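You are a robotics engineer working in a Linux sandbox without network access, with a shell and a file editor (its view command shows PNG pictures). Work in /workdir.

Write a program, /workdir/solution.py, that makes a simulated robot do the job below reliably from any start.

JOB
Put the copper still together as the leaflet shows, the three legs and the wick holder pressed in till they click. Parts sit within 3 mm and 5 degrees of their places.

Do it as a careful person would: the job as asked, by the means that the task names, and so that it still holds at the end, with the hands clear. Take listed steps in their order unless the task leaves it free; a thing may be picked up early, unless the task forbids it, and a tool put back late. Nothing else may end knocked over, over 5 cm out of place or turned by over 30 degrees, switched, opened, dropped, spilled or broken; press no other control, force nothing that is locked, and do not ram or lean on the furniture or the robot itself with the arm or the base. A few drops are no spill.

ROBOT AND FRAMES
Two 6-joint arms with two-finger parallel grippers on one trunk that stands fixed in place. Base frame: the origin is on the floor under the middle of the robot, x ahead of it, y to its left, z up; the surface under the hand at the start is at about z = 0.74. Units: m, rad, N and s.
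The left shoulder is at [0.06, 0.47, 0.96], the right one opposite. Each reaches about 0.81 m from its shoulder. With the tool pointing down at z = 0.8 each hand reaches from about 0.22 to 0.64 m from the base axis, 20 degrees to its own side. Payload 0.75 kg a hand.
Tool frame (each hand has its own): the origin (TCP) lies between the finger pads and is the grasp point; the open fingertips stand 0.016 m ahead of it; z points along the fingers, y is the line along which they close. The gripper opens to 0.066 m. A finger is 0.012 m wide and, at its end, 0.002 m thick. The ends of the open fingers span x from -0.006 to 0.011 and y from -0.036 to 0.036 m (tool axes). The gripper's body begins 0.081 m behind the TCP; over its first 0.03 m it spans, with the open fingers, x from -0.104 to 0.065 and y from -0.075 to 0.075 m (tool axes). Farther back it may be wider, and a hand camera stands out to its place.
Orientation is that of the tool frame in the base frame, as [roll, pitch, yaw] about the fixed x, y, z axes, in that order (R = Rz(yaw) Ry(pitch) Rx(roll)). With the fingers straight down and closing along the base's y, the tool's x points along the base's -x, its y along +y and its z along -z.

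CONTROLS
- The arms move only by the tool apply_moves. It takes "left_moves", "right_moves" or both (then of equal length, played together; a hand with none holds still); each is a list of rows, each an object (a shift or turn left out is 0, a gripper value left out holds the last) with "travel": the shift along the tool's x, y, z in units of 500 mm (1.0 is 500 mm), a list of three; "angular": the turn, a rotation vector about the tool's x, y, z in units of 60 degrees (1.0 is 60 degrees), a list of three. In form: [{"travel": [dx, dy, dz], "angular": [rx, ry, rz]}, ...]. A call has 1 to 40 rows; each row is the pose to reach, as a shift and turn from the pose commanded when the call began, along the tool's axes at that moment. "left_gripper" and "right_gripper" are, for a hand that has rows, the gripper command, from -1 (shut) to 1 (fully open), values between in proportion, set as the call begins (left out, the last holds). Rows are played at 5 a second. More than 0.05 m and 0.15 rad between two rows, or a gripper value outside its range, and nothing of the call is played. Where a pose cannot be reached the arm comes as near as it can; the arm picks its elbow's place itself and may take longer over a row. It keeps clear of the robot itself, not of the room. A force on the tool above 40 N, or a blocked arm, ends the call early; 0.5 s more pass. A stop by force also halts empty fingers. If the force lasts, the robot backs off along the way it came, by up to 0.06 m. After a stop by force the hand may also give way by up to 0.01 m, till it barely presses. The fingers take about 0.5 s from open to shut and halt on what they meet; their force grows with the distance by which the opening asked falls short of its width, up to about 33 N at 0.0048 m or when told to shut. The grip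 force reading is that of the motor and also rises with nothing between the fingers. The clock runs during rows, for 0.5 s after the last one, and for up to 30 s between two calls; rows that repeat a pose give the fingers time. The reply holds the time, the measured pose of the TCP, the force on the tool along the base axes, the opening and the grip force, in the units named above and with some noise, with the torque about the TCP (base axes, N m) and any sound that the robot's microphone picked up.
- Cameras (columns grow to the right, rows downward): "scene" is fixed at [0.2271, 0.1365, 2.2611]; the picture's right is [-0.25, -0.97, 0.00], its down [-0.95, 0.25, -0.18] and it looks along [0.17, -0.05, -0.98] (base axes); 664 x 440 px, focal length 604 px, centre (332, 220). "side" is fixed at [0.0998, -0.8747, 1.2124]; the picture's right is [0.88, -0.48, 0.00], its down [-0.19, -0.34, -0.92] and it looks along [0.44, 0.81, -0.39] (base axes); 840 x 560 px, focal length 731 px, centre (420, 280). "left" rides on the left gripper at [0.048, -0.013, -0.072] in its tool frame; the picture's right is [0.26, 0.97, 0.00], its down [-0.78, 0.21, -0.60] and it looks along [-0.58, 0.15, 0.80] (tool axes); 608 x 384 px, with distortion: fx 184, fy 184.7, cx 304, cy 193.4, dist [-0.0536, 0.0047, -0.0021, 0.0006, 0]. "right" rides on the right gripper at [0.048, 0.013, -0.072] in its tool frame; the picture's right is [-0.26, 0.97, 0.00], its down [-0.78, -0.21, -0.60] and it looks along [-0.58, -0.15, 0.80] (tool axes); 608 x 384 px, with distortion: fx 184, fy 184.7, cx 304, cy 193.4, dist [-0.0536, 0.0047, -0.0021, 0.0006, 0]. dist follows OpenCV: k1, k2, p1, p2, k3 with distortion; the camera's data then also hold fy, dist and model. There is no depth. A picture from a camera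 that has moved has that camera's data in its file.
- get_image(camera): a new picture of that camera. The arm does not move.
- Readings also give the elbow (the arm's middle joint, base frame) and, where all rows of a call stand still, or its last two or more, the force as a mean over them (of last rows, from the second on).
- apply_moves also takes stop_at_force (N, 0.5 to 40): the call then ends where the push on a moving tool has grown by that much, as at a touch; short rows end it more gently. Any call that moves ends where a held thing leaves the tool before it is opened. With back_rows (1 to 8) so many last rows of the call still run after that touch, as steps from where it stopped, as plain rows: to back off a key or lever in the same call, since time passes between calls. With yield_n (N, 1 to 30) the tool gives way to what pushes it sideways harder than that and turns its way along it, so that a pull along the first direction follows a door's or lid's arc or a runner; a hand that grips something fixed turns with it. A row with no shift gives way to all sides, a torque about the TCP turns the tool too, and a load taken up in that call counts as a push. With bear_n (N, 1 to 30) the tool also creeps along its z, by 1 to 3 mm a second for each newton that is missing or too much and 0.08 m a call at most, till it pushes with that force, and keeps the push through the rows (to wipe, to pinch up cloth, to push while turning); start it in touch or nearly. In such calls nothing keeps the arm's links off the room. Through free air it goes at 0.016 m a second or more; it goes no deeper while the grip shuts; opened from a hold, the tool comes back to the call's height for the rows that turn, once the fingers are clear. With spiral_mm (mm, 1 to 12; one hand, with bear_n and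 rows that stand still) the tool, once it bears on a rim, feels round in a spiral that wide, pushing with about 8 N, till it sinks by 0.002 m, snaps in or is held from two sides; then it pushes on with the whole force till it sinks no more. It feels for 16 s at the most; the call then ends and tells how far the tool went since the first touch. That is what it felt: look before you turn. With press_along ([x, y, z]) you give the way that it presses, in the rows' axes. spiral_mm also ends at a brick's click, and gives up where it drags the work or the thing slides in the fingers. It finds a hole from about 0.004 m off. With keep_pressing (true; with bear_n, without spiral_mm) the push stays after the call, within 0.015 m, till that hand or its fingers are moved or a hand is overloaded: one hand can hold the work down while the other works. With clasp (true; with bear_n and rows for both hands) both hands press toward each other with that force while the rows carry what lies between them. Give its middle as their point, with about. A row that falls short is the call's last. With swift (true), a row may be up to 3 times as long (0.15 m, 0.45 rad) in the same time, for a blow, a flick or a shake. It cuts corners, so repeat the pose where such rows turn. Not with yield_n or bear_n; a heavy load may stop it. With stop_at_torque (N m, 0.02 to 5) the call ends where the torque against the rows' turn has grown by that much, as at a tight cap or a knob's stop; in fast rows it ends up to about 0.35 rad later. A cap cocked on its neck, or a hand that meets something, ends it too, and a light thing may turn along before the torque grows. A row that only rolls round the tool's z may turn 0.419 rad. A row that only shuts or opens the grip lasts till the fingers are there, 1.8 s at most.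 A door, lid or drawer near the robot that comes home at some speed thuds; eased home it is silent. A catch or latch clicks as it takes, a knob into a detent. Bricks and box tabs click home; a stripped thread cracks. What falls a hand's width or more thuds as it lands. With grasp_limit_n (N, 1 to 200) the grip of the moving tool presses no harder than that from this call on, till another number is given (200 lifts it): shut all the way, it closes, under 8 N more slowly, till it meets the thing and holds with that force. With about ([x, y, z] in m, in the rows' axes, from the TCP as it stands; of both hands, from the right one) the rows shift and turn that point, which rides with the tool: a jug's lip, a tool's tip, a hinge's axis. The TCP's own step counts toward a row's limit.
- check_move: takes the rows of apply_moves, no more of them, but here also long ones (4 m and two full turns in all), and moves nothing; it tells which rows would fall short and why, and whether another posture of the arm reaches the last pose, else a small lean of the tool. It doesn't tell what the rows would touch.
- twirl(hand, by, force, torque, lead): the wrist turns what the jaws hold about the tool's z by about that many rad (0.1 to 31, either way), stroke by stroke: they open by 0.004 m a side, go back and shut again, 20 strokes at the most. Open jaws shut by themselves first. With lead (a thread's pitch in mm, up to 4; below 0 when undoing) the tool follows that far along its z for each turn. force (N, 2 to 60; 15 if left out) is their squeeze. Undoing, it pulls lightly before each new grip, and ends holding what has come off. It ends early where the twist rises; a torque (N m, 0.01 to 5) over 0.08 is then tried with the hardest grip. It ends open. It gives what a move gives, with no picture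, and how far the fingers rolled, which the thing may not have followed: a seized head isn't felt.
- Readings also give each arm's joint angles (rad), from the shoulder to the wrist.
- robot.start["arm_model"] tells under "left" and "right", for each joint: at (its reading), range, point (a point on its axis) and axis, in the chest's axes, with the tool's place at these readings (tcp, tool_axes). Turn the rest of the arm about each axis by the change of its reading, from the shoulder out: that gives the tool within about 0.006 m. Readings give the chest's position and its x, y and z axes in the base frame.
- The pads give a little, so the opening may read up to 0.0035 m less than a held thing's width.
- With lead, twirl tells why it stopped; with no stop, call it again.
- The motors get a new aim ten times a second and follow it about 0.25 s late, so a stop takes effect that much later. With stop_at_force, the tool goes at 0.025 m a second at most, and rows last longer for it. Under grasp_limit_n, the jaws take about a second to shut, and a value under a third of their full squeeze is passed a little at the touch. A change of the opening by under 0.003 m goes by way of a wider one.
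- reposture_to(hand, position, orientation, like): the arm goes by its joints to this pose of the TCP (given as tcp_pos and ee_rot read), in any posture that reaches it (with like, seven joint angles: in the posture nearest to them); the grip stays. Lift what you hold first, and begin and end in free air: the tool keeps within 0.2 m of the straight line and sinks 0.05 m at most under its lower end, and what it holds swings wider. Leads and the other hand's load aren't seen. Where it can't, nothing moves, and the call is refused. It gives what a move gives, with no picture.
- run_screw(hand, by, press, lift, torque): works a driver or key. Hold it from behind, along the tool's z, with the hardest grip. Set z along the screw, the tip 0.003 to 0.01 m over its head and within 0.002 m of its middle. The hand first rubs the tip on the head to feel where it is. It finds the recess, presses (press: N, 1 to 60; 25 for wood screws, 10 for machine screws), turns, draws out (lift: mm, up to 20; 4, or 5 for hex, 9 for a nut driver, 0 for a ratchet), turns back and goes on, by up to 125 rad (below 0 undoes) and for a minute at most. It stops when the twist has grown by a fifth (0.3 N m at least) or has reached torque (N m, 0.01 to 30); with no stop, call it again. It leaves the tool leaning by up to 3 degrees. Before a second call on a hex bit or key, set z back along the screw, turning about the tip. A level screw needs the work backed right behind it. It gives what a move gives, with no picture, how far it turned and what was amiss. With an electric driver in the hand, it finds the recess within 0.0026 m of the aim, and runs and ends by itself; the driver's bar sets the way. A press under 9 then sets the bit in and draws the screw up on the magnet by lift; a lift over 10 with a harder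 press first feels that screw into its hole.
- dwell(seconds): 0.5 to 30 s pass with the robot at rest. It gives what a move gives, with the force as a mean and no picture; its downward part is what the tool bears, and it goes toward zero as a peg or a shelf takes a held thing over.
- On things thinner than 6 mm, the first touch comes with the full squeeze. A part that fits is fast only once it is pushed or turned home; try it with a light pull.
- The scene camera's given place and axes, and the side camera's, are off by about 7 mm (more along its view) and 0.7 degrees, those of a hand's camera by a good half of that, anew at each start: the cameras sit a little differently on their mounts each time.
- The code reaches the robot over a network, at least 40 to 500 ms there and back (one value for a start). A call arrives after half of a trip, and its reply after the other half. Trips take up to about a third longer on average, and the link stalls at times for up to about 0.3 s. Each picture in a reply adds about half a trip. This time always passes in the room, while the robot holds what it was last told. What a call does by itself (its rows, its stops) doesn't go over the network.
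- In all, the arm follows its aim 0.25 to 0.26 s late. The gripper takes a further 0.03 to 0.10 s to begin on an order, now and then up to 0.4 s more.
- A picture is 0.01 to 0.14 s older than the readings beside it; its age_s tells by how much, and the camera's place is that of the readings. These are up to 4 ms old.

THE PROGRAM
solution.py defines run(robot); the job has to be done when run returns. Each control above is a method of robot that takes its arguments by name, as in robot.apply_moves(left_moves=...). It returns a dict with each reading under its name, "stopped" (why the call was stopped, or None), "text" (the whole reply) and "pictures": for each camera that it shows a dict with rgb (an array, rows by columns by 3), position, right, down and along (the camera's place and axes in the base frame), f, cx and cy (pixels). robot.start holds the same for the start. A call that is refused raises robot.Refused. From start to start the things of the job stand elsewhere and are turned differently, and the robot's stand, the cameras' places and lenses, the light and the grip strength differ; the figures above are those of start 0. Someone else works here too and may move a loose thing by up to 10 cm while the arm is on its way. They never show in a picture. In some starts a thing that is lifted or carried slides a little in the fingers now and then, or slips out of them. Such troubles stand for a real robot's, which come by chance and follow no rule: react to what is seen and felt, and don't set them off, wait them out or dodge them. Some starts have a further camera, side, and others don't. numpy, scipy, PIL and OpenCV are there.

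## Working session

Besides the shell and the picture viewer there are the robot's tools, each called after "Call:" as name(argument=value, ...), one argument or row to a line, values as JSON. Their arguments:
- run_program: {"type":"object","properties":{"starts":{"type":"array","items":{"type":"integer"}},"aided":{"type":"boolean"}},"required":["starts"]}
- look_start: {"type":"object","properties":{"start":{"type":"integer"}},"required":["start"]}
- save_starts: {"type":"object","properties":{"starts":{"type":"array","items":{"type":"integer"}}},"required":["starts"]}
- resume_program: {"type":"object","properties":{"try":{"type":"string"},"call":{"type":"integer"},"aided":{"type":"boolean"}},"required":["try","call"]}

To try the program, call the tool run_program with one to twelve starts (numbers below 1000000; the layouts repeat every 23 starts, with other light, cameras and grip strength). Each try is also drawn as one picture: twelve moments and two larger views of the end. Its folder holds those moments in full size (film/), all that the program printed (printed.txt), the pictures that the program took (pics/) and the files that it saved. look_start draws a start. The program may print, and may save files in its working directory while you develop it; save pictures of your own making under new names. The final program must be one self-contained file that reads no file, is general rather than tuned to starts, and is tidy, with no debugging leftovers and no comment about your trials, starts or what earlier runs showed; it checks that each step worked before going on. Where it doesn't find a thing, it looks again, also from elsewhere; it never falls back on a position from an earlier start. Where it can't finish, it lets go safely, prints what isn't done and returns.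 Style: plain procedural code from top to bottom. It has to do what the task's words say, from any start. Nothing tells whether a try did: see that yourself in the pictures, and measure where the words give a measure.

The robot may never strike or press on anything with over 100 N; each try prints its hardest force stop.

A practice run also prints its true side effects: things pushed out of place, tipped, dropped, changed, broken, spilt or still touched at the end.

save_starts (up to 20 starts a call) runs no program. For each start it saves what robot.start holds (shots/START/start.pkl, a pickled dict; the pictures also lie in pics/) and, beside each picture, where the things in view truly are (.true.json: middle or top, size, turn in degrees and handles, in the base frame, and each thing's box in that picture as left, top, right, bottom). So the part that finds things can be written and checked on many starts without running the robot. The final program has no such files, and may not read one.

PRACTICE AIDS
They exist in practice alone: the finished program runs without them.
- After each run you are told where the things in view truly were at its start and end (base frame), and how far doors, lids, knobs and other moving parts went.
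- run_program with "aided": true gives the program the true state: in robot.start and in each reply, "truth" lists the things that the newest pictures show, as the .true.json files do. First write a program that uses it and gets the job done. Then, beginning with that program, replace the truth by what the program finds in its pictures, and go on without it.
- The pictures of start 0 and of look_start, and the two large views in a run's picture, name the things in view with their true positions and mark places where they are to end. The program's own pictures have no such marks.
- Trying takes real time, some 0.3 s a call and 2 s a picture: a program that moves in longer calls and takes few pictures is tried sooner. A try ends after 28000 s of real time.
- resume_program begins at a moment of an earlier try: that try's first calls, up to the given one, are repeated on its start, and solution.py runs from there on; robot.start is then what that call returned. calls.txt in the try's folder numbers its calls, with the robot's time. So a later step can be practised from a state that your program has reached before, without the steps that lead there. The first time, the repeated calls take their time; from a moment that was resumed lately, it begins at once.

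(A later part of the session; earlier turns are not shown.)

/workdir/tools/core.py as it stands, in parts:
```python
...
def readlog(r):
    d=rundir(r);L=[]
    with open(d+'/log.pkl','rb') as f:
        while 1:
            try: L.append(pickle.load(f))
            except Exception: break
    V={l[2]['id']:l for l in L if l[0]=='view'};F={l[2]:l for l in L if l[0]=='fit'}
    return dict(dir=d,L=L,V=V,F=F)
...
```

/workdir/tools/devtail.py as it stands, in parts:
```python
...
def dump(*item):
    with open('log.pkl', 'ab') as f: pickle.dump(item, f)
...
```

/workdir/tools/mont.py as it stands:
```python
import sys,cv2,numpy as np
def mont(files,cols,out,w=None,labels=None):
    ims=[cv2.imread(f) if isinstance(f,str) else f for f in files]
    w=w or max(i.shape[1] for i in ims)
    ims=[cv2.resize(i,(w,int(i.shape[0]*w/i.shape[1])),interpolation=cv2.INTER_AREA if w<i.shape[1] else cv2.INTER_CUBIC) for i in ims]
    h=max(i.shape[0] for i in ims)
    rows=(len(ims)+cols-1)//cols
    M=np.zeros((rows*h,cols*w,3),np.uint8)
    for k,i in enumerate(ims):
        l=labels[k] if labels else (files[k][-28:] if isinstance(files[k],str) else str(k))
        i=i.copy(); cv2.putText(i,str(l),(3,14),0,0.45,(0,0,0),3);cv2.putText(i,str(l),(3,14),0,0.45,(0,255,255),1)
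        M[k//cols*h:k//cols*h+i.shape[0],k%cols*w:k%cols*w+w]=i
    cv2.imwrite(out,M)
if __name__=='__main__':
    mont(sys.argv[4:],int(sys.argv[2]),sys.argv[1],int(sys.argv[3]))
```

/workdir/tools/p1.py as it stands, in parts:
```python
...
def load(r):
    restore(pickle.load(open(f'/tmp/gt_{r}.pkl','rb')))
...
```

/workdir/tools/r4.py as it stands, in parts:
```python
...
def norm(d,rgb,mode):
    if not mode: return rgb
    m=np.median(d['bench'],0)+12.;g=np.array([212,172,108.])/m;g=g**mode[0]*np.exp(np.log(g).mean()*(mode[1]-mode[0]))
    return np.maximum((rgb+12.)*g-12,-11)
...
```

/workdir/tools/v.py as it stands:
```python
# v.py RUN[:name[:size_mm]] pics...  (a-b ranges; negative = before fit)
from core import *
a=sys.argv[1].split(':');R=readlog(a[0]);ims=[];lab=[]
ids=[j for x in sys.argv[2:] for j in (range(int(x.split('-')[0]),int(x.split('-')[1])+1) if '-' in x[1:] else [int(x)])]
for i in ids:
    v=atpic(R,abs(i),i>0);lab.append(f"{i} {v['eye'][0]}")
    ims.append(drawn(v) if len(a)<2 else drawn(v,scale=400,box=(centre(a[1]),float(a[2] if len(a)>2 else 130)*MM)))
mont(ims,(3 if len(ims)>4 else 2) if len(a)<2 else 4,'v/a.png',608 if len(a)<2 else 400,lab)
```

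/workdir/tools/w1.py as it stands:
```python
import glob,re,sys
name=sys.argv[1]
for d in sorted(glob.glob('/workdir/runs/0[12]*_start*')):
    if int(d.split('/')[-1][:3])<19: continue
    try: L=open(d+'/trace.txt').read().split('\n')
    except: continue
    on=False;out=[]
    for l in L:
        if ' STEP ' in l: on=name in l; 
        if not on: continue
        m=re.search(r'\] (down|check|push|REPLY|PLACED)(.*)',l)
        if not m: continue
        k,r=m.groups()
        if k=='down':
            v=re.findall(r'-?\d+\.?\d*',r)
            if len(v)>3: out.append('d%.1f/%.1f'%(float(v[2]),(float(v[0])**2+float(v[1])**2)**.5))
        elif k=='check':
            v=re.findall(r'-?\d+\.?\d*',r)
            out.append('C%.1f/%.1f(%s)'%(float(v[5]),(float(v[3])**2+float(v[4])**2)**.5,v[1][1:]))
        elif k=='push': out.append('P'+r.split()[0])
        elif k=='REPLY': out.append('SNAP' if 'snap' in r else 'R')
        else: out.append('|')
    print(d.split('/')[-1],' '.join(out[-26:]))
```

```bash
cd /workdir; python3 tools/w1.py "first leg" | cut -c1-260 | tail -26; python3 tools/w1.py "third leg" | cut -c1-260 | tail -26
```

```text
021_start90 C31.7/1.9(.7) C18.9/0.5(.69) d10.8/1.2 d2.7/0.5 SNAP d0.3/0.2 C0.4/0.2(.69) C0.1/0.4(.69) |
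021_start91 C28.8/3.0(.69) C18.5/2.4(.7) C16.2/0.8(.69) d14.8/4.8 d11.8/4.8 d11.6/5.9 d11.7/3.8 C11.6/3.5(.71) C16.5/1.8(.7) C17.1/1.7(.69) C15.6/0.4(.69) d10.7/2.1 d3.5/0.7 d1.0/1.6 d1.0/1.5 d0.9/1.5 C0.7/0.4(.71) SNAP P6 C-0.3/0.2(.71) C-0.1/0.3(.71) |
022_start92 C28.1/2.7(.61) C18.1/2.0(.61) C16.3/1.2(.61) d10.0/0.7 d4.9/1.8 SNAP d1.0/2.2 C1.0/0.6(.6) C0.4/0.4(.61) |
022_start93 C29.2/2.0(.66) C19.7/0.7(.67) d12.1/1.4 d6.0/0.5 d0.6/0.1 d0.2/0.1 C-0.1/0.2(.65) SNAP P6 C-0.9/0.2(.64) C-0.1/0.2(.66) |
022_start94 C28.7/2.6(.61) C18.1/0.3(.61) d11.8/1.0 d6.1/1.8 d0.7/1.6 SNAP d-0.5/1.2 C-0.5/0.6(.61) C0.1/0.4(.66) |
022_start95 C32.4/1.6(.68) C19.1/1.2(.68) d12.3/0.2 d5.7/0.4 d0.8/0.3 SNAP d-0.3/0.5 C-0.0/0.4(.68) C0.0/0.3(.69) |
022_start96 C27.4/1.6(.64) C19.4/2.0(.63) C14.1/2.6(.65) C16.3/0.1(.65) d9.8/1.0 d3.8/0.3 SNAP d-0.1/1.1 C-0.0/0.5(.65) C0.1/0.6(.65) |
022_start97 C27.4/1.4(.64) C18.2/1.7(.64) C14.3/0.4(.64) d9.2/0.6 d9.3/3.2 d6.9/1.4 d4.3/1.3 d1.2/1.0 d1.1/1.1 d1.0/0.8 C1.2/0.1(.63) SNAP P6 C-0.4/0.5(.63) C-0.1/0.2(.64) |
022_start98 C32.2/5.4(.65) C17.8/2.3(.65) C18.4/2.4(.66) C15.8/0.9(.66) d11.2/1.9 d10.7/2.8 d4.1/1.6 d1.5/2.2 d2.2/2.0 d4.4/2.9 C4.2/1.5(.66) SNAP P6 C0.5/0.1(.65) C0.1/0.2(.66) |
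022_start99 C30.0/2.2(.56) C20.6/1.8(.57) C15.1/0.5(.57) d10.7/1.1 d10.7/1.8 d9.8/2.1 C9.9/1.6(.6) P6 C1.2/0.8(.61) SNAP P10 C0.6/0.7(.6) C0.2/0.6(.54) |
023_start101 C9.9/0.4(.55) d22.6/5.3 d24.4/2.8 C24.5/2.6(.54) C29.3/3.5(.55) C31.5/4.3(.55) C27.1/2.3(.55) C21.0/1.3(.55) d15.1/0.3 d10.8/1.0 d5.2/0.1 d1.2/0.4 SNAP d0.1/0.8 C0.1/0.5(.57) C0.1/0.3(.57) |
023_start102 C30.8/2.8(.58) C18.5/2.2(.55) C16.0/1.3(.54) d8.8/0.9 d2.0/0.4 SNAP d0.5/0.9 C-0.1/0.2(.55) C0.1/0.1(.56) |
023_start103 C31.1/0.9(.65) C19.7/1.8(.66) C15.0/1.4(.66) d10.6/1.2 d4.8/0.6 d0.9/0.6 SNAP d0.2/0.6 C-0.0/0.6(.66) C-0.0/0.4(.67) |
023_start104 
023_start105 C26.9/2.4(.69) C17.1/1.6(.7) C18.6/1.1(.7) d14.7/1.1 d9.9/1.5 d6.2/2.2 d2.6/1.8 d1.3/1.7 d1.0/1.7 C1.2/0.2(.71) SNAP P6 C-0.2/0.5(.7) C0.2/0.1(.68) |
023_start106 R d0.5/1.0 C24.2/3.5(.52) C11.9/2.0(.5) C17.4/3.0(.5) C14.9/1.8(.52) d9.4/1.1 d9.9/4.1 d6.0/2.8 d0.9/2.4 d0.5/2.1 C0.5/0.7(.52) SNAP P6 C-0.4/0.4(.54) C-0.3/0.3(.54) |
023_start107 C34.8/1.3(.72) C23.6/2.5(.71) C17.3/0.8(.72) d9.5/0.5 d3.4/1.6 d1.1/1.9 SNAP d-0.1/2.4 C0.2/0.4(.73) C0.2/0.1(.72) |
023_start108 C33.7/1.0(.58) C21.9/0.2(.59) d12.7/1.5 d6.5/0.4 d1.1/0.2 d0.8/0.4 SNAP d-0.3/1.0 C-0.3/0.5(.58) C0.1/0.3(.59) |
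024_start109 C33.0/0.4(.66) C21.1/1.9(.67) C16.0/1.6(.66) C16.0/1.1(.68) d9.9/0.9 d4.3/0.6 SNAP d-0.6/0.2 C-0.9/0.2(.68) C0.1/0.3(.68) |
024_start110 
024_start111 C29.4/1.8(.61) C17.8/0.3(.61) d13.3/2.3 d10.3/3.0 d7.6/2.6 d3.6/2.0 d1.7/2.5 d1.1/2.2 d0.9/2.2 C0.4/0.9(.61) P6 C-0.4/0.4(.62) P10 C-0.3/0.2(.61) P14 C-0.3/0.6(.6) P18 C-0.4/0.8(.6) C-1.0/0.5(.62) |
024_start112 C34.0/2.2(.6) C24.3/1.7(.6) C17.0/1.3(.6) d8.1/0.6 d1.5/0.7 SNAP d0.2/0.4 C0.4/0.1(.6) C0.2/0.3(.61) |
024_start113 C32.8/4.4(.59) C21.4/0.4(.6) d13.7/0.5 d10.1/1.0 d9.2/1.3 d4.3/0.9 d0.6/0.2 d0.5/0.2 d0.5/0.4 C0.8/0.2(.61) SNAP P6 C-0.1/0.1(.61) C0.2/0.1(.59) |
024_start114 C32.6/1.4(.6) C19.0/0.7(.61) d9.9/0.7 d4.6/0.4 d0.8/0.4 SNAP d-0.1/0.3 C-0.1/0.3(.61) C-0.0/0.1(.61) |
024_start122 
024_start127 C31.8/4.3(.65) C19.7/2.2(.65) C16.5/1.2(.65) d10.1/0.4 d3.2/0.6 SNAP d-0.2/0.5 C0.2/0.2(.64) C0.1/0.3(.66) |
021_start90 C27.4/3.9(.61) C15.5/1.6(.62) C17.7/1.2(.62) d11.7/0.8 d10.1/2.2 d6.6/2.8 d2.0/2.8 d0.5/2.3 SNAP d-0.3/1.5 C0.1/0.1(.63) C0.1/0.4(.65) |
021_start91 C30.3/1.9(.72) C18.2/1.5(.71) C17.8/1.7(.7) C15.8/1.5(.71) d9.3/0.5 d5.3/2.0 d1.4/2.2 d1.1/2.0 d1.0/1.7 C0.9/0.5(.72) SNAP P6 C-0.8/0.5(.72) C0.0/0.4(.71) |
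022_start92 C27.3/2.2(.62) C15.4/2.4(.6) C15.0/2.1(.61) C15.2/1.9(.61) C15.2/1.3(.6) d9.7/0.0 d5.0/0.8 d1.2/0.8 d1.2/0.9 d1.2/0.9 C1.1/0.4(.59) SNAP P6 C0.1/0.1(.58) C0.2/0.0(.61) |
022_start93 C28.5/2.7(.64) C17.2/3.2(.62) C16.7/2.6(.63) C16.4/1.8(.62) d10.9/1.1 d5.2/1.8 SNAP d-0.2/1.7 C0.2/0.1(.62) C-0.1/0.4(.62) |
022_start94 C28.8/1.7(.59) C17.2/1.7(.57) C15.0/2.1(.56) C15.2/1.1(.58) d10.1/0.7 d2.7/0.2 d0.3/1.3 C0.2/0.6(.58) P6 C-0.9/0.4(.57) P10 C-0.5/0.3(.59) P14 C-0.7/0.3(.58) P18 C-0.5/0.2(.58) C-0.6/0.4(.6) |
022_start95 C38.6/1.4(.71) C20.7/0.4(.71) d10.4/1.4 d0.9/0.5 SNAP d-0.4/0.4 C-0.4/0.2(.72) C0.1/0.4(.71) |
022_start96 C24.6/2.8(.62) C15.0/1.5(.63) C15.9/0.9(.63) d9.2/0.5 d4.0/0.1 d1.1/0.2 SNAP d0.1/0.3 C-0.0/0.2(.64) R C0.0/0.3(.63) |
022_start97 C28.7/2.5(.66) C12.9/4.3(.65) C19.0/3.2(.67) C15.1/2.0(.65) C15.1/1.5(.65) d8.1/0.5 d1.4/0.6 d1.0/0.6 d0.6/0.2 C0.6/0.6(.64) SNAP P6 C-0.4/0.4(.64) C-0.2/0.4(.67) |
022_start98 C28.3/4.6(.63) C13.7/2.1(.61) C16.2/1.7(.61) C16.5/1.3(.6) d10.2/1.1 d5.1/1.1 d0.8/0.8 d0.7/0.9 d0.6/0.8 C0.6/0.2(.61) SNAP P6 C-0.4/0.1(.61) C-0.1/0.0(.62) |
022_start99 C27.0/3.1(.58) C14.8/1.8(.57) C14.8/2.7(.58) C15.3/2.2(.57) C16.9/1.9(.58) d11.2/0.0 d9.5/1.1 d9.5/3.1 C9.6/1.5(.58) SNAP P6 C-0.2/0.5(.58) C-0.2/0.4(.56) |
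023_start101 C26.8/3.0(.61) C16.4/1.9(.62) C15.8/0.3(.62) d11.2/1.1 d10.8/2.9 d10.6/3.2 C10.2/1.1(.62) P6 C1.4/1.2(.63) SNAP P10 C0.1/0.4(.62) C0.5/0.5(.62) |
023_start102 C20.8/7.5(.63) C21.8/2.0(.63) C18.3/1.5(.64) d12.6/0.7 d10.3/2.6 d9.9/2.4 d9.3/2.0 C9.3/1.1(.62) P6 C1.2/0.7(.62) P10 C-0.3/0.1(.62) P14 C0.7/0.9(.61) P18 C1.0/1.0(.6) C0.7/0.3(.62) |
023_start103 C27.0/5.4(.64) C17.6/1.1(.63) d9.5/0.6 d3.2/0.4 d0.8/0.7 d0.8/0.9 SNAP d-0.2/0.5 C-0.2/0.1(.63) C-0.0/0.2(.64) |
023_start104 
023_start105 C28.6/3.1(.66) C17.3/0.6(.66) d9.8/0.4 d1.2/0.2 SNAP d-0.2/0.4 C-0.1/0.2(.68) C0.2/0.2(.66) |
023_start106 C29.0/1.3(.6) C17.2/0.3(.59) d9.1/0.4 d1.0/0.5 d0.9/0.6 d0.9/0.6 C0.7/0.4(.61) SNAP P6 C-0.4/0.1(.6) C-0.1/0.1(.6) |
023_start107 C29.8/3.4(.63) C17.2/1.9(.64) C17.4/2.1(.63) C14.2/2.0(.63) C17.9/0.5(.62) d12.3/0.5 d6.4/0.2 d1.1/0.6 SNAP d0.0/0.2 C-0.1/0.1(.63) C0.2/0.1(.64) |
023_start108 C31.0/3.0(.59) C20.0/0.4(.59) d12.0/0.9 d6.8/0.9 d0.5/0.6 d0.2/1.0 C0.2/0.4(.57) SNAP P6 C-0.6/0.3(.57) C-0.2/0.4(.6) |
024_start109 C31.1/3.1(.71) C18.3/1.5(.7) C16.3/2.2(.69) C16.7/1.6(.71) d10.1/1.3 d4.0/1.2 d0.1/1.5 C0.3/0.3(.71) P6 C-0.6/0.2(.71) P10 C-0.4/0.2(.7) P14 C-0.6/0.2(.72) P18 C-0.7/0.2(.72) C-0.4/0.2(.7) |
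024_start110 
024_start111 C28.7/3.5(.67) C17.4/0.7(.68) d11.9/2.6 d12.0/4.6 d11.5/3.8 C11.4/3.9(.68) C17.9/2.6(.68) C18.6/2.4(.67) C18.1/1.5(.69) d10.2/0.8 d10.2/3.3 SNAP d0.1/0.3 C0.1/0.1(.69) C0.0/0.3(.66) |
024_start112 C31.8/1.3(.66) C20.6/0.8(.66) d14.6/1.2 d10.4/1.2 d4.7/1.6 SNAP d-0.1/1.4 C0.2/0.4(.66) C-0.3/0.4(.68) |
024_start113 C7.1/0.6(.66) d9.5/0.5 d8.2/1.3 C8.1/0.7(.66) P6 C3.0/0.9(.64) P10 C1.2/1.2(.65) P14 C0.6/1.8(.65) P18 C1.0/2.0(.64) C1.0/0.4(.67) |
024_start114 C30.9/4.7(.64) C19.4/1.7(.61) C16.4/1.9(.62) C16.5/1.1(.62) d10.7/1.2 d3.4/0.9 d0.6/0.7 SNAP d-0.3/0.2 C0.1/0.2(.63) C0.1/0.1(.64) |
024_start122 
024_start127 C28.1/3.5(.71) C16.2/0.7(.68) d10.6/1.6 d10.2/4.1 d9.6/3.6 C9.3/1.2(.68) SNAP P6 C-0.5/0.2(.66) C-0.3/0.3(.72) |
```

```bash
cd /workdir; export OPENBLAS_NUM_THREADS=1; grep -n "STEP wick" -A32 runs/024_start110/trace.txt | cut -c1-150 | head -50
```

```text
37:[62 p28 148s] STEP wick holder
38-[62 p28 148s] plan wick holder left -4.13 False
39-[66 p29 162s] pick wick holder 0.68 [-24.6   0.7  47.   -3.6  22.7  -1.7]
40-[68 p30 165s] pick wick holder 0.63 [-14.4  -0.3  21.1   2.9  -2.9   1.2]
41-[70 p31 167s] pick wick holder 0.54 [-0.7  0.1 -0.2  0.2 -0.4  0.2]
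42-[72 p31 170s] shut 22.4 32.6
43-[74 p32 172s] lifted 22.4 0.52 [ 0.1  0.   0.3 -3.5  1.3 -2.2]
44-[78 p34 185s] wider burner 0.47 0.46 -0.1
45-[78 p34 185s] wider wick holder 0.44 0.44 0.05
46-[78 p34 185s] check 0.44 0.47 0.66 [ 0.8  1.8 22.7 12.6 -8.6  0. ]
47-[81 p36 190s] wider burner 0.44 0.44 0.3
48-[81 p36 190s] check 0.46 0.44 0.65 [-2.3 -1.  13.6 -6.8  5.2 -0. ]
49-[84 p38 193s] check 0.43 0.42 0.66 [ 0.7  0.9 10.7  2.1 -2.5 -0. ]
50-[85 p38 195s] down [-0.5  0.1  6.8 -0.   1.3 -0. ] [ 1.3 27.9 -2.8 -3.9 -6.8  7.7] [-13.2, 6.2, 4.1]
51-[86 p38 196s] down [-1.8 -1.1  5.9 -4.7  9.2 -0. ] [ 1.2 31.4  5.8  0.2 -2.5  5.1] [-6.6, 3.4, 7.8]
52-[87 p38 198s] down [-2.1 -1.3  5.7 -4.4 11.1  0. ] [-0.5 31.7  7.2  7.3 -2.   2. ] [2.2, -0.3, 8.8]
53-[89 p40 198s] wider burner 0.31 0.37 3.55
54-[89 p40 198s] check 0.42 0.31 0.66 [-1.5 -1.2  5.8 -8.6 12.2 -0. ]
55-[90 p40 201s] push 6 [-1.0, -0.2, 10.3] [ 0.6 39.6  8.3 15.6  3.5 -1. ]
56-[92 p42 201s] check 0.42 0.41 0.65 [ 0.1 -0.1  3.2 -8.2  4.  -0. ]
57-[93 p42 203s] REPLY ['heard: snap']
58-[93 p42 203s] push 10 [0.4, -2.4, 10.2] [ 1.8 45.1 23.  25.8  7.3  5.5]
59-[95 p44 203s] check 0.41 0.44 0.65 [  0.1   0.2   0.5 -12.    0.4   0. ]
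60-[100 p46 208s] wider burner 0.33 0.33 0.3
61-[100 p46 208s] wider wick holder 0.24 0.53 18.25
62-[100 p46 208s] check 0.53 0.31 0.65 [  -0.1    0.6    4.5 -189.9  109.1    0. ]
63-[100 p46 208s] PLACED wick holder 0.59 4.45 12.55 [-64.7  -3.7  50.6] [-0.6  0.  34.5]
64:[100 p46 208s] STEP wick holder
65-[100 p46 208s] plan wick holder left -3.55 False
66-[104 p47 227s] pick wick holder 0.58 [32.9 -0.6 42.2 -2.4 10.9 -0.6]
67-[106 p48 229s] pick wick holder 0.52 [15.8 -1.8 21.2  3.4  8.8 -1.5]
68-[108 p49 231s] pick wick holder 0.55 [ 0.  -0.  -0.2  0.7  1.8 -1.7]
69-[110 p49 234s] shut 22.3 32.8
70-[112 p50 236s] lifted 22.3 0.51 [-0.3  0.1 -0.  -1.9  2.6  0.9]
71-[116 p52 246s] wider burner 0.15 0.16 1.46
72-[116 p52 246s] check 0.45 0.15 0.65 [-1.8 -0.5 29.3 -2.5 -2.4 -0. ]
73-[124 p55 263s] wider wick holder 0.22 0.49 9.89
74-[126 p55 268s] down [ -2.8  -1.4  27.  -11.8  19.5   0. ] [-1.8 -5.5 -2.4  3.3 19.4 -3.9] [9.1, -9.8, 12.9]
75-[127 p55 270s] down [-2.8 -1.3 26.7 -9.2 17.5 -0. ] [  1.3  32.1 -10.1   2.6  16.3  -2.4] [-1.1, 4.3, 25.0]
76-[129 p55 273s] REPLY ["left hand out of reach, approached as far as the arm can: row 1 (row 1: the arm can't take that pose from this posture; shor
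77-[131 p56 275s] wider wick holder 0.26 0.54 8.3
78-[131 p56 275s] review burner 2
79-[133 p57 281s] wider burner 0.11 0.11 -0.08
80-[135 p58 286s] wider burner 0.11 0.12 0.56
81-[138 p59 297s] examine burner 4.17 [ 309.5 -377.   761. ] 1
82-[144 p62 312s] recognise burner -7 0.24
83-[144 p62 312s] examine burner 2.59 [371.5 -32.2 777.2] 1
84-[150 p65 329s] recognise burner 35 0.53
85-[150 p65 329s] STEP burner
86-[150 p65 329s] plan burner left -inf False
```

```bash
cd /workdir; export OPENBLAS_NUM_THREADS=1; python3 tools/v.py 024_start110:burner:130 41-52; cat tools/devtail.py; for r in 024_start109 024_start111 024_start113 023_start102 022_start94; do echo $r $(grep -c snap runs/$r/trace.txt) $(grep -c snap runs/$r/calls.txt); done; sed -n 90,96p runs/024_start110/calls.txt | cut -c1-300
```

```text
# ---- DEV
import ctypes, pickle, time, os, sys, traceback
_c = ctypes.CDLL(None); _c.mallopt(-3, 1 << 25); _c.mallopt(-1, 1 << 26)
cv2.setNumThreads(1)
np.set_printoptions(precision=1, suppress=True, linewidth=200)
DEV = dict(n=0, pic=0, t0=time.time(), clock=0, truth=None)
def trace(*a):
    with open('trace.txt', 'a') as f: print(f"[{DEV['n']} p{DEV['pic']} {DEV['clock']:.0f}s]", *[round(x, 2) if isinstance(x, float) else x for x in a], file=f)
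def dump(*item):
    with open('log.pkl', 'ab') as f: pickle.dump(item, f)
def state():
    return dict(POSE=dict(POSE), PARENT=dict(PARENT), SLOT=dict(SLOT), COV=COV[:6 * len(SLOT), :6 * len(SLOT)].copy(), JOINTS=dict(JOINTS), OPENING=dict(OPENING), AIM=dict(AIM), MISSES=dict(MISSES), BIAS=dict(BIAS), USUAL=dict(USUAL), READ=dict(READ), CLICKED=set(CLICKED), DONE=set(DONE))
class Spy:
    def __init__(s, r): s.r = r; s.start = r.start; s.Refused = r.Refused
    def __getattr__(s, k):
        def f(**a):
            g = getattr(s.r, k)(**a); DEV['n'] += 1; DEV['clock'] = g.get('clock', DEV['clock']); DEV['truth'] = g.get('truth') or DEV['truth']
            if k == 'get_image' and 'heard' in g['text']: trace('REPLY pic', [l for l in g['text'].split('\n') if 'heard' in l])
            if k != 'get_image':
                dump('call', DEV['n'], k, a, {x: y for x, y in g.items() if x != 'pictures'})
                extra = [l for l in g['text'].split('\n') if not l.startswith(('left_', 'right_', 'clock', 'chest', 'left joints', 'right joints', 'stops so far'))]
                if extra or g['stopped']: trace('REPLY', extra)
            return g
        return f
_snap, _accept, _follow, _run, _advance = snap, accept, follow, run, advance
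def advance(robot, name):
    dump('step', DEV['n'], name, state(), DEV['pic'], DEV['clock']); return _advance(robot, name)
def resumed(robot):
    if robot.start.get('clock', 0) < 1: return False
    st, n = pickle.load(open('/workdir/resume.pkl', 'rb')); DEV['n'] = n
    for k, v in st.items():
        if k == 'COV': COV[:len(v), :len(v)] = v
        else: globals()[k].update(v)
    note(robot.start); return True
def snap(robot, camera):
    v = _snap(robot, camera); DEV['pic'] += 1; v['id'] = DEV['pic']
    cv2.imwrite(f"v{v['id']:03d}.png", v['rgb'][..., ::-1], [cv2.IMWRITE_PNG_COMPRESSION, 1])
    dump('view', DEV['n'], {k: x for k, x in v.items() if k != 'rgb'}, state(), DEV['truth']); return v
def accept(result, *a, **k):
    r = _accept(result, *a, **k); dump('fit', DEV['n'], DEV['pic'], dict(POSE), dict(PARENT), r['match'], r['count']); return r
def follow(robot, hand, postures, *a, **k):
    q0, a0 = JOINTS[hand], AIM[hand] - JOINTS[hand]; r = _follow(robot, hand, postures, *a, **k)
    dump('follow', DEV['n'], hand, q0, a0, np.array(postures), JOINTS[hand], a, k); return r
def run(robot):
    try: (assemble(Spy(robot)), finish(Spy(robot))) if resumed(robot) else _run(Spy(robot))
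    except BaseException: print(traceback.format_exc()[-900:])
    dump('end', DEV['n'], state())
    import resource; print(f"calls {DEV['n']} pics {DEV['pic']} cpu {time.process_time():.0f} wall {time.time() - DEV['t0']:.0f} mem {resource.getrusage(0).ru_maxrss >> 10}")
024_start109 3 0
024_start111 3 0
024_start113 4 0
023_start102 3 0
022_start94 3 0
90 200.6 s apply_moves
91 200.8 s get_image
92 201.0 s get_image
93 202.8 s apply_moves
94 202.9 s get_image
95 203.2 s get_image
96 204.8 s apply_moves
```

View /workdir/v/a.png

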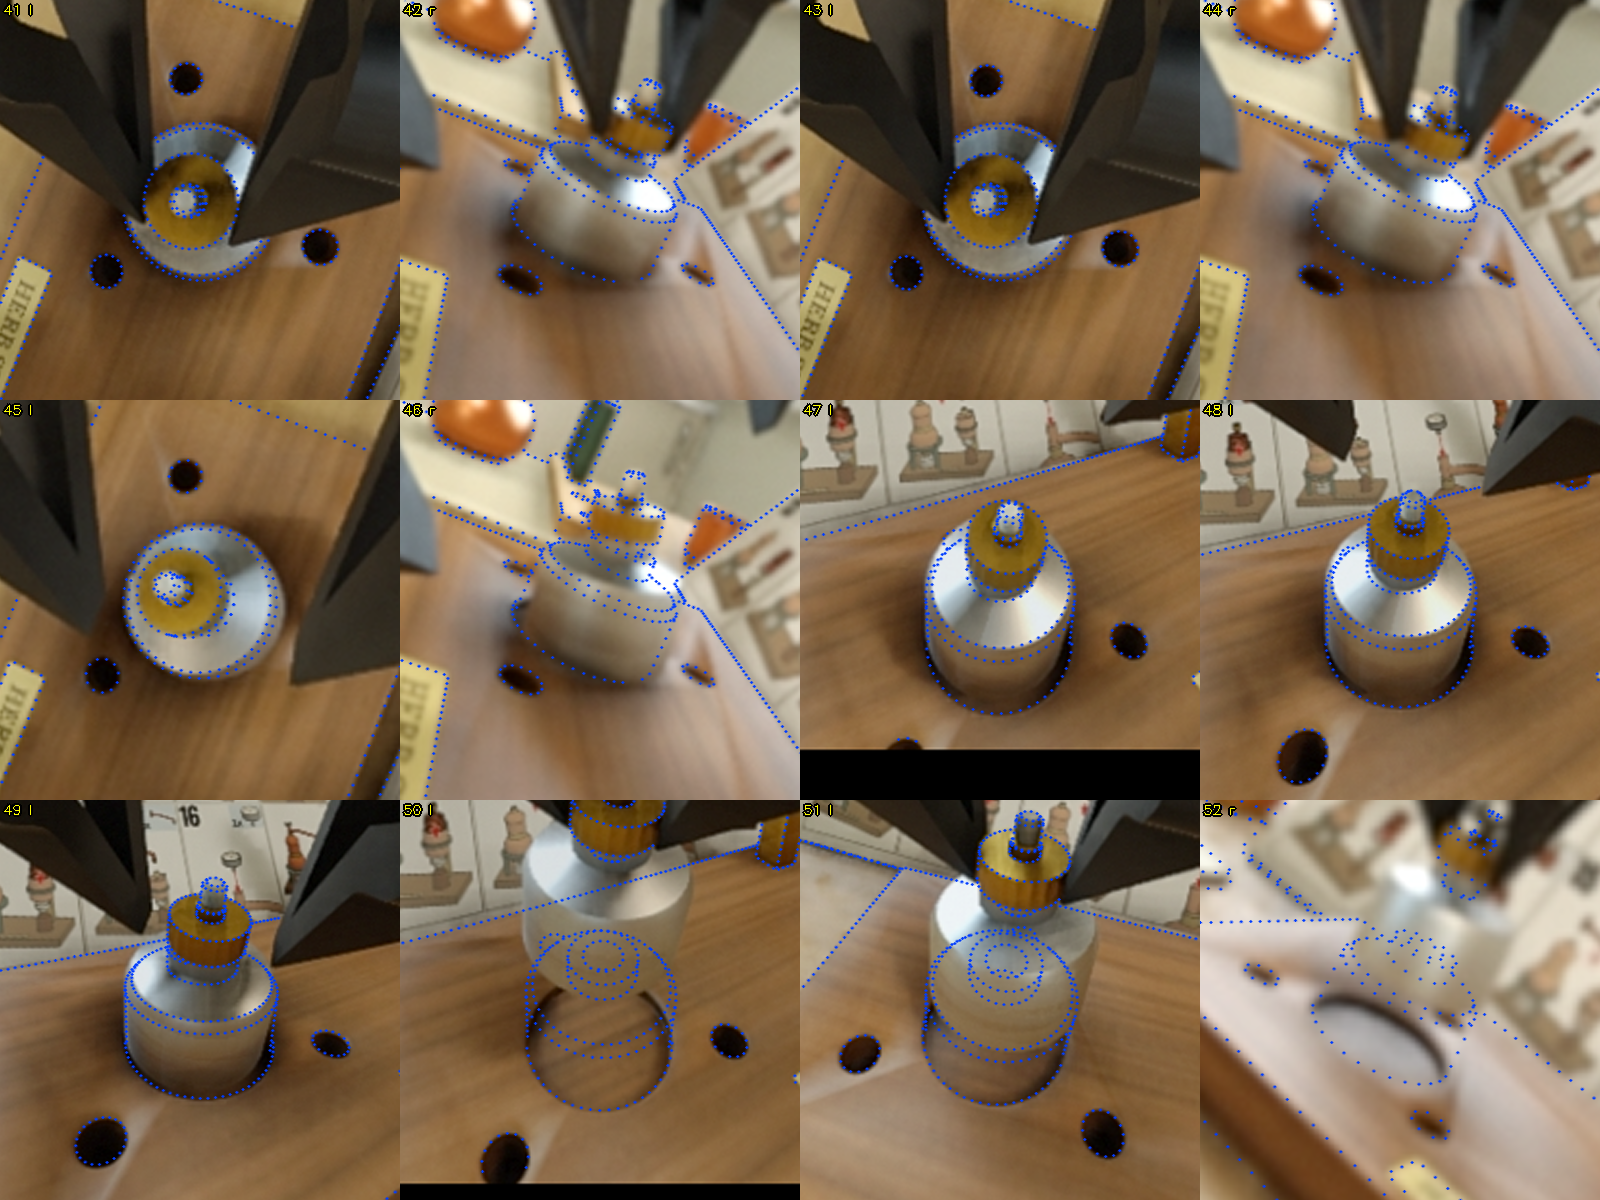

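```bash
cd /workdir; export OPENBLAS_NUM_THREADS=1; cat tools/core.py; grep -h "REPLY" runs/02[0-4]_*/trace.txt | sed 's/^\[[^]]*\] //' | cut -c1-70 | sed 's/[0-9]\+/N/g' | sort | uniq -c | sort -rn | head -20
cat > tools/w2.py <<'EOF'
from core import *
import pickle
R=[]
f=open(glob.glob('/workdir/runs/*'+sys.argv[1])[-1]+'/log.pkl','rb')
while True:
    try: R.append(pickle.load(f))
    except EOFError: break
a,b=int(sys.argv[2]),int(sys.argv[3])
for r in R:
    if r[0]=='call' and a<=r[1]<=b:
        g=r[4];h='left' if 'left_moves' in r[3] else 'right'
        print(r[1],g['clock'],h,len(r[3][h+'_moves']),r[3].get(h+'_gripper'),np.round(np.array(g[h+'_tcp_pos'])*1000,1),np.round(np.array(g[h+'_ee_rot'])*1000),g[h+'_wrist_force'],g[h+'_opening'],[l for l in g['text'].split('\n') if 'heard' in l])
EOF
cd tools; python3 w2.py 024_start110 85 99
```

```text
import sys,pickle,json,glob,time,os
sys.path[:0]=['/workdir/tools']
import ctypes;_c=ctypes.CDLL(None);_c.mallopt(-3,1<<25);_c.mallopt(-1,1<<28)
from geo import pics,load
from mont import mont
for f in sorted(glob.glob('/workdir/src/[a-h]_*.py')): exec(compile(open(f).read(),f,'exec'))
np.set_printoptions(precision=2,suppress=True,linewidth=170)
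from scipy.spatial.transform import Rotation
FULL={'still base':'base','spirit burner':'burner','pot ring':'ring','copper pot':'pot','herb grid':'grid','herb column':'column','onion head':'onion head','catch bottle':'bottle','porcelain funnel':'funnel','cooler bracket':'bracket','cooling pot':'cooling pot','cooling coil':'coil','swan neck pipe':'pipe','thermometer':'thermometer','wick holder':'wick holder','stand leg':'first leg'}
def true_pose(t):
    n=FULL[t['name']];T=frame(t['centre'],rot(Z*np.radians(t['yaw'])))
    return T@frame([0,-0.0135 if n=='bracket' else 0,-t['size'][2]/2])
def drawn(view,names=None,scale=1,gamma=0.8,bodies=None,box=None):
    v=posed(view);B=bodies or scenery(v);names=[n for n in (names or things()) if n in B and (n not in SOLIDS or in_sight(v,B,n))]
    im=(255*(v['rgb'][...,::-1]/255)**gamma).astype(np.uint8);o=np.zeros(2)
    if box is not None:
        c,size=box;u=project(v,c);r=max(12,size/2/np.linalg.norm(c-v['T'][:3,3])*v['f'][0]/max(0.5,unit(c-v['T'][:3,3])@v['T'][:3,2]));n=scale;s=n/(2*r);f=-1 if v['T'][2,1]>0 else 1
        M=np.array([[s*f,0,n/2-s*f*u[0]],[0,s*f,n/2-s*f*u[1]]]);sz=(n,n)
    else: M=np.array([[scale,0,(scale-1)/2],[0,scale,(scale-1)/2]],float);sz=tuple((v['size']*scale).astype(int))
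    im=cv2.warpAffine(im,M,sz,flags=cv2.INTER_CUBIC)
    if names:
        for u in edges_in(v,B,names,3)[1]@M[:,:2].T+M[:,2]: cv2.circle(im,(int(u[0]*16),int(u[1]*16)),14,(255,60,0),-1,cv2.LINE_AA,4)
    return im
MOUNT={'left':frame([.0483,-.0128,-.0727],rot([-.5437,-.4187,1.2642])),'right':frame([.0482,.0129,-.0724],rot([-.4481,-.5824,1.7593]))}
def boot(r):
    POSE.clear();PARENT.clear();SLOT.clear();COV[:]=0
    for h in HANDS:
        enter(h+' root',SHOULDER[h],(5,2,1.5),(0.3,0.6,0.1));enter(h+' joints',np.zeros(6),(12,8,8),(1.8,1.5,2.2),h+' root')
        enter(h+' flange',EYE,1,0.4,h+' joints');enter(h,EYE,0.35,0.08,h+' flange');enter(h+' eye',MOUNT[h],(3,3,4.5),0.3,h)
    setr(r)
def setr(r):
    for h in HANDS:
        JOINTS[h]=joints_for(inv(SHOULDER[h])@frame(r[h+'_tcp_pos'],Rotation.from_euler('xyz',r[h+'_ee_rot']).as_matrix()));OPENING[h]=r[h+'_opening']
def logview(p):
    setr(p['r'])
    if p['cam'] in HANDS: JOINTS[p['cam']]=joints_for(inv(SHOULDER[p['cam']])@camera_pose(p)@inv(MOUNT[p['cam']]))
    return make_view(p['cam'],p)
def sd(name,rel=None,point=None):
    B=basis(name)-basis(rel);c=centre(name) if point is None and name in SOLIDS else (world(name)[:3,3] if point is None else point)
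    B=adjoint(frame(-c))@B;return np.sqrt(np.diag(B@COV@B.T))*([1000]*3+[57.3]*3)
def short(d): return ' '.join(f"{k[:7]}:{v:.2f}" for k,v in d.items())
def trace(*a): print(*a)
def rundir(r): return sorted(glob.glob(f'/workdir/runs/{r}' if '_' in r else f'/workdir/runs/*_start{r}'))[-1]
def readlog(r):
    d=rundir(r);L=[]
    with open(d+'/log.pkl','rb') as f:
        while 1:
            try: L.append(pickle.load(f))
            except Exception: break
    V={l[2]['id']:l for l in L if l[0]=='view'};F={l[2]:l for l in L if l[0]=='fit'}
    return dict(dir=d,L=L,V=V,F=F)
def restore(st):
    for k in ('POSE','PARENT','SLOT','JOINTS','OPENING','AIM','BIAS','MISSES'): globals()[k].clear();globals()[k].update(st.get(k,{}))
    n=len(st['COV']);COV[:]=0;COV[:n,:n]=st['COV']
def getview(R,i): return dict(R['V'][i][2],rgb=np.ascontiguousarray(cv2.imread(f"{R['dir']}/v{i:03d}.png")[...,::-1]))
def atpic(R,i,after=True):
    restore(R['V'][i][3]);k=[j for j in R['F'] if i<=j<=i+1]
    if after and k: POSE.clear();POSE.update(R['F'][min(k)][3]);PARENT.update(R['F'][min(k)][4])
    return getview(R,i)
def atstep(r,name,k=0):
    R=readlog(r);l=[l for l in R['L'] if l[0]=='step' and l[2]==name][k];restore(l[3]);DONE.clear();DONE.update(l[3].get('DONE',()));return R,l
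    136 REPLY ['heard: snap']
     15 REPLY ['heard: thud']
     11 REPLY ['stopped in row N (right hand): the force on the tool passed it
      6 REPLY ['stopped in row N (right hand): the arm was blocked; the comman
      5 REPLY ['stopped in row N (left hand): the held thing left the tool; th
      4 REPLY ['stopped in row N (right hand): the held thing left the tool; t
      3 REPLY ['heard: thud, thud']
      2 REPLY ['stopped in row N (left hand): the held thing left the tool; t
      1 REPLY ['stopped in row N (right hand): the held thing left the tool; 
      1 REPLY ['heard: thud, thud, thud']
      1 REPLY ['heard: pop']
      1 REPLY ["left hand out of reach, approached as far as the arm can: row 
85 195.0 left 4 None [619.6 146.3 813.5] [-3112.  -558. -1346.] [-13.2, 6.2, 4.1] 0.0224 []
86 196.2 left 3 None [621.1 145.7 812.6] [-3105.  -565. -1347.] [-6.6, 3.4, 7.8] 0.0224 []
87 197.5 left 3 None [621.3 145.5 812.4] [-3105.  -567. -1344.] [2.2, -0.3, 8.8] 0.0224 []
90 200.6 left 4 None [619.6 146.9 809.9] [-3108.  -557. -1347.] [-1.0, -0.2, 10.3] 0.0224 []
93 202.8 left 4 None [619.2 147.4 807.1] [-3109.  -548. -1347.] [0.4, -2.4, 10.2] 0.0224 ['heard: snap']
96 204.8 left 3 None [624.4 146.  816.6] [-3093.  -557. -1358.] [5.0, -2.2, 0.1] 0.0224 []
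97 206.1 left 2 0.19999999999999973 [624.5 146.5 814.5] [-3091.  -557. -1354.] [5.5, -3.1, 0.2] 0.0394 []
98 208.3 left 8 None [625.1 146.  859.5] [-3093.  -555. -1353.] [-0.3, 0.8, -4.8] 0.0394 []
```

```bash
cd /workdir/tools; export OPENBLAS_NUM_THREADS=1; cat > w3.py <<'EOF'
from core import *
import pickle
out=[]
for d in sorted(glob.glob('/workdir/runs/02[0-4]_start*')):
    R=readlog(d.split('/')[-1]);C={r[1]:r for r in R['L'] if r[0]=='call'};name=None
    for r in R['L']:
        if r[0]=='step': name=r[2]
        if r[0]=='follow' and len(r[5])==1 and r[8].get('touching') and np.abs(r[5][0]-r[3]).max()<1e-9:
            n,h=r[1],r[2];prev=max(k for k in C if k<n)
            if n+1 not in C: continue
            p=[np.array(C[k][4][h+'_tcp_pos'])*1000 for k in (prev,n,n+1)]
            out.append((d.split('/')[-1],name,n,h,p[1]-p[0],p[2]-p[1],r[4]*1000,(r[6]-r[3])*1000,C[prev][4][h+'_wrist_force'],C[n][4][h+'_wrist_force'],r[3]))
pickle.dump(out,open('/tmp/ease.pkl','wb'))
A=np.array([o[4] for o in out]);B=np.array([o[5] for o in out])
print(len(A));
for M in (A,B): print(np.percentile(np.linalg.norm(M[:,:2],axis=1),[50,75,90,97,99,100]),np.percentile(M[:,2],[0,1,10,50,75,90,97,99,100]))
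for o in sorted(out,key=lambda o:-np.linalg.norm(o[4]))[:25]: print(*o[:4],o[4].round(1),o[5].round(1),o[6].round(),o[7].round(),o[8],o[9])
EOF
python3 w3.py
```

```text
579
[0.22 0.42 0.71 1.08 1.45 5.39] [-1.5  -1.   -0.3   0.1   0.3   0.8   2.67  4.32  9.5 ]
[0.41 0.76 1.11 1.54 1.96 2.85] [-4.4  -2.82 -0.72  0.1   0.3   0.8   1.7   2.52  3.5 ]
024_start110 wick holder 96 left [ 5.2 -1.4  9.5] [ 0.1  0.5 -2.1] [ 2. 46. 20. 26. 10.  5.] [  2.   3. -35.   4.  16.  -5.] [0.4, -2.4, 10.2] [5.0, -2.2, 0.1]
020_start75 burner 82 left [ 2.2 -1.3  5.1] [ 0.5 -0.2 -0.2] [  1.  14.  11.   4. -13.  -0.] [ -0.   6. -30.   1.  20.  -1.] [-14.6, 9.1, 2.4] [-4.9, 3.4, -0.6]
023_start103 funnel 498 right [1.6 1.7 5.2] [-0.4  0.5  0.1] [ 2. 16. 19. -5. -5.  2.] [  0.  -1. -15.   0.   9.   0.] [1.4, 1.7, 6.4] [-8.0, -7.7, -1.6]
022_start98 bracket 540 right [0.2 0.3 5.5] [0.4 1.  0.4] [ 1. 26.  7. -2. -6.  8.] [  1.   1. -19.   4.  14. -11.] [-2.9, -5.8, 1.4] [-11.2, -16.3, -0.9]
020_start72 pipe 620 right [-0.5 -0.9  5.4] [ 0.1  0.6 -1.8] [-0. 30. 14. -5.  5.  2.] [  0.  -3. -13.  -2.  15.   1.] [-3.3, -4.7, 4.3] [-8.4, -8.3, -5.4]
020_start69 onion head 379 right [0.3 0.3 5.4] [0.1 0.1 0.4] [ 2. 28. 15. -2.  0.  4.] [  1.   1. -21.  20.  18. -22.] [-5.8, -10.5, 3.9] [-1.9, -3.8, -1.7]
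024_start112 pot 276 left [ 0.6 -0.3  4.1] [ 0.8  0.2 -2. ] [ -1.  21.  15.   2. -12.  -2.] [  0.   1. -16.  -0.  15.   1.] [-0.6, 0.4, 2.8] [-11.5, 6.5, -5.0]
021_start85 funnel 498 right [0.4 1.  3.8] [0.1 0.1 0.2] [ 3. 21. 16.  0. -7.  2.] [  1.  -1. -12.   0.  10.   1.] [3.4, 1.9, 2.9] [-10.2, -8.1, -2.4]
024_start111 pipe 660 right [0.5 0.9 3.7] [-0.7  0.8  1.2] [-1. 33. 13. -5.  9.  5.] [  1.   1. -13. -16.   8.  19.] [1.6, 0.6, 7.1] [-7.0, -5.8, -4.2]
022_start96 third leg 211 left [-0.1 -0.2  3.7] [ 1.  -0.8  0.5] [ -2.  23.   9.   0. -10.   4.] [ -0.  -1. -12.   1.  15.  -1.] [7.0, -3.5, 10.0] [-10.0, 7.7, -2.4]
020_start80 pipe 571 right [0.3 0.5 3.6] [-0.4 -0.1  0. ] [  0.  25.  -2.   5.   0. -11.] [ -1.  -0. -11.  -5.  10.   9.] [-10.0, -8.0, -1.7] [4.0, 3.3, 0.0]
021_start100 cooling pot 529 right [1.  0.5 3.4] [0.1 0.1 0.4] [-0. 26.  5.  2.  1. -1.] [ -0.   1. -12.  -4.   4.   7.] [-4.7, -3.8, 2.1] [-7.1, -4.8, -2.7]
023_start105 grid 382 left [0.1 0.  3.5] [ 0.7 -0.5  1. ] [-3. 20. 14.  5. -4.  7.] [ 0. -2. -6.  1.  7. -3.] [6.7, -2.3, 8.2] [-10.7, 6.0, -2.1]
020_start75 burner 113 left [ 1.2 -0.3  2.9] [0.2 0.  0.2] [  2.  20.  10.  -3. -12.   2.] [ -0.   2. -13.   2.  10.  -0.] [-13.8, 9.9, 2.5] [-3.4, 2.4, -0.9]
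024_start122 wick holder 227 left [ 1.6 -1.8  1.9] [ 0.1 -0.2  0.1] [-2. 23. -0. -1. -9. -2.] [ -1.   1. -12.   1.   5.   2.] [-6.8, 8.1, 5.4] [-4.5, 4.6, 0.7]
024_start114 bottle 389 right [1.2 0.8 2.7] [0.  0.2 0.1] [-2. 23. 12. -2. -4.  5.] [  1.   1. -11.  -3.   5.   2.] [2.8, 2.5, 5.4] [7.0, 6.5, 0.3]
021_start87 bottle 410 right [0.7 0.6 2.9] [ 0.1  0.1 -0.9] [  2.  23.  13.  -1. -12.   2.] [ -0.   0. -10.   0.  10.  -1.] [-5.7, -5.9, 5.2] [4.6, 4.6, -0.1]
023_start101 ring 292 left [ 0.4 -0.3  2.8] [0.1 0.  0.2] [ 1. 31. 13.  6.  2. -6.] [  0.   0. -10.   0.  10.  -2.] [-3.8, 1.1, 7.1] [-9.5, 5.0, -2.9]
023_start103 ring 256 left [0.  0.  2.8] [ 2.1 -1.5  0. ] [-3. 16. 15.  4. -7. -3.] [ 0. -0. -9. -0. 12.  2.] [3.5, -1.3, 4.9] [-14.6, 8.7, -3.1]
021_start86 bottle 392 right [0.6 1.2 2.3] [0.2 0.  0.2] [ 2. 19.  2. -5. -7.  2.] [ -1.   1. -10.   7.   6.  -3.] [-7.7, -13.0, 1.5] [0.7, 1.7, -0.4]
023_start106 wick holder 167 left [-0.4  0.3  2.6] [ 0.  -0.2  0.2] [ -1. -27.  24.   4. -21.  -0.] [  1.   3. -16.  -4.  22.   7.] [7.6, -14.9, 0.8] [-8.0, 16.1, 2.3]
023_start105 bracket 725 right [0.4 0.1 2.6] [0.9 1.3 2.8] [ 0. 32. 17.  8.  1.  5.] [ -1.  -1.  -9.  11.   7. -13.] [-7.2, -6.3, 6.4] [-9.5, -8.9, -3.2]
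021_start88 bottle 410 right [0.2 0.  2.6] [0.5 0.3 0.4] [ -0.  21.  15.  -6. -16.   7.] [  1.   1. -12.  -0.  17.  -0.] [-0.4, -0.5, 6.5] [-6.9, -6.0, -1.3]
022_start98 bottle 434 right [ 0.8 -0.2  2.4] [0.8 1.2 0.6] [-2. 25.  5. -5. -6. -0.] [-0. -1. -8. -5.  9.  2.] [-7.8, -6.8, 3.3] [-9.8, -9.4, -0.1]
022_start94 funnel 567 right [0.9 1.  2.1] [-0.6 -0.5 -1.7] [-2. 17.  3.  8. -7. -7.] [-0.  0. -6.  3.  2. -3.] [-8.7, -7.9, 1.9] [-7.1, -7.3, -0.6]
```

```bash
cd /workdir/tools; export OPENBLAS_NUM_THREADS=1; cat > w4.py <<'EOF'
from core import *
out=pickle.load(open('/tmp/ease.pkl','rb'))
for o in sorted(out,key=lambda o:-np.linalg.norm(o[4]))[:14]: print(*o[:4],o[4].round(1),o[10].round(2))
q2=np.array([o[10][2] for o in out]);z=np.array([o[4][2] for o in out]);lead=np.array([o[6] for o in out]);mv=np.array([o[7] for o in out])
for a,b in ((0,.6),(.6,.8),(.8,1),(1,1.3),(1.3,1.6),(1.6,3)):
    k=(q2>a)&(q2<=b);print(a,b,k.sum(),(z[k]>2).sum(),np.percentile(z[k],[50,90,100]) if k.any() else '')
for a,b in ((-99,0),(0,5),(5,10),(10,15),(15,20),(20,99)):
    k=(lead[:,2]>a)&(lead[:,2]<=b);print('lead',a,b,k.sum(),(z[k]>2).sum(),np.percentile(mv[k,2],[0,10,50,90,100]) if k.any() else '')
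R=readlog('024_start110')
for r in R['L']:
    if r[0]=='follow' and 74<=r[1]<=98 and r[2]=='left': print(r[1],r[3].round(3),'lead',(r[4]*1000).round(),'want',((r[5][-1]-r[3])*1000).round(),'got',((r[6]-r[3])*1000).round())
EOF
python3 w4.py
```

```text
024_start110 wick holder 96 left [ 5.2 -1.4  9.5] [-0.4   1.03  0.84 -0.51  0.97 -1.97]
020_start75 burner 82 left [ 2.2 -1.3  5.1] [-0.6   1.09  0.69  0.01  1.38 -0.18]
023_start103 funnel 498 right [1.6 1.7 5.2] [ 0.78  0.86  0.97 -0.09  0.96  0.08]
022_start98 bracket 540 right [0.2 0.3 5.5] [ 0.92  1.04  0.65 -0.91  0.99  1.4 ]
020_start72 pipe 620 right [-0.5 -0.9  5.4] [ 0.85  0.8   0.66  0.14  1.12 -0.82]
020_start69 onion head 379 right [0.3 0.3 5.4] [ 1.    0.91  0.76 -0.76  0.54 -2.28]
024_start112 pot 276 left [ 0.6 -0.3  4.1] [-0.52  0.8   0.87 -0.08  1.48  0.05]
021_start85 funnel 498 right [0.4 1.  3.8] [ 0.68  0.98  0.72  0.02  1.12 -0.04]
024_start111 pipe 660 right [0.5 0.9 3.7] [0.67 0.77 0.92 0.57 0.56 1.93]
022_start96 third leg 211 left [-0.1 -0.2  3.7] [-0.67  0.96  0.83 -0.26  1.16  1.04]
020_start80 pipe 571 right [0.3 0.5 3.6] [0.73 0.65 1.1  0.66 0.64 1.8 ]
021_start100 cooling pot 529 right [1.  0.5 3.4] [0.64 0.98 0.76 0.87 0.86 1.91]
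023_start105 grid 382 left [0.1 0.  3.5] [-0.51  0.86  0.87 -0.64  1.07 -1.86]
020_start75 burner 113 left [ 1.2 -0.3  2.9] [-0.6   1.08  0.7   0.02  1.37 -0.19]
0 0.6 5 0 [-0.1  0.1  0.1]
0.6 0.8 64 10 [0.2  2.81 5.5 ]
0.8 1 271 16 [0.1 1.  9.5]
1 1.3 174 4 [0.1 0.6 3.6]
1.3 1.6 29 0 [0.   0.22 0.7 ]
1.6 3 36 0 [0.  0.4 0.7]
lead -99 0 133 1 [-11.93  -2.73  -0.14   5.95  33.29]
lead 0 5 117 2 [-9.58 -2.69 -0.05  4.49 13.42]
lead 5 10 158 8 [-19.18  -4.08   0.27   3.82  13.72]
lead 10 15 115 12 [-29.93  -6.1    0.06   3.7   10.31]
lead 15 20 39 5 [-15.09  -9.83  -0.86   4.02   9.27]
lead 20 99 17 2 [-34.56  -8.9    0.05   2.17  10.52]
75 [-0.41  0.51  1.85 -0.11  1.3  -0.19] lead [ -0. -18.  -2.   3.   2.  -2.] want [   15.   470. -1028.  -391.  -275. -1817.] got [   13.   479. -1021.  -387.  -274. -1819.]
79 [-0.4   1.    0.82 -0.5   1.02 -2.01] lead [-1. 17.  6. -4. -3. -1.] want [  0.   9.  17.  -9. -36.  24.] got [ -0.  12.  12. -16. -39.  29.]
82 [-0.4   1.01  0.83 -0.51  0.98 -1.98] lead [ 1. 20. 11. -1. -3.  1.] want [ 2. -4.  8. -0.  5. -0.] got [ 3. -1. 10. -4.  6.  4.]
85 [-0.4   1.01  0.84 -0.52  0.99 -1.98] lead [  2. -24.   4.   1.   2.  -1.] want [  0.  14.  -2.  -5. -13.   9.] got [ -0.   9.  -3.  -4. -10.   5.]
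86 [-0.4   1.02  0.83 -0.52  0.98 -1.97] lead [ 1. 28. -3. -4. -7.  8.] want [  1.  10.   3.  -3. -11.   8.] got [  0.   2.   2.  -6. -12.   6.]
87 [-0.4   1.02  0.84 -0.53  0.97 -1.97] lead [ 1. 31.  6.  0. -3.  5.] want [-0.  8.  4.  3. -3.  1.] got [-0. -0.  2. -2. -4. -1.]
96 [-0.4   1.03  0.84 -0.51  0.97 -1.97] lead [ 2. 46. 20. 26. 10.  5.] want [0. 0. 0. 0. 0. 0.] got [  2.   3. -35.   4.  16.  -5.]
98 [-0.4   1.03  0.81 -0.51  0.98 -1.98] lead [-2. -2. 25. -4. -6.  5.] want [ -1. -62. -31.  26.  81. -53.] got [ -1. -51. -54.  32.  94. -60.]
```

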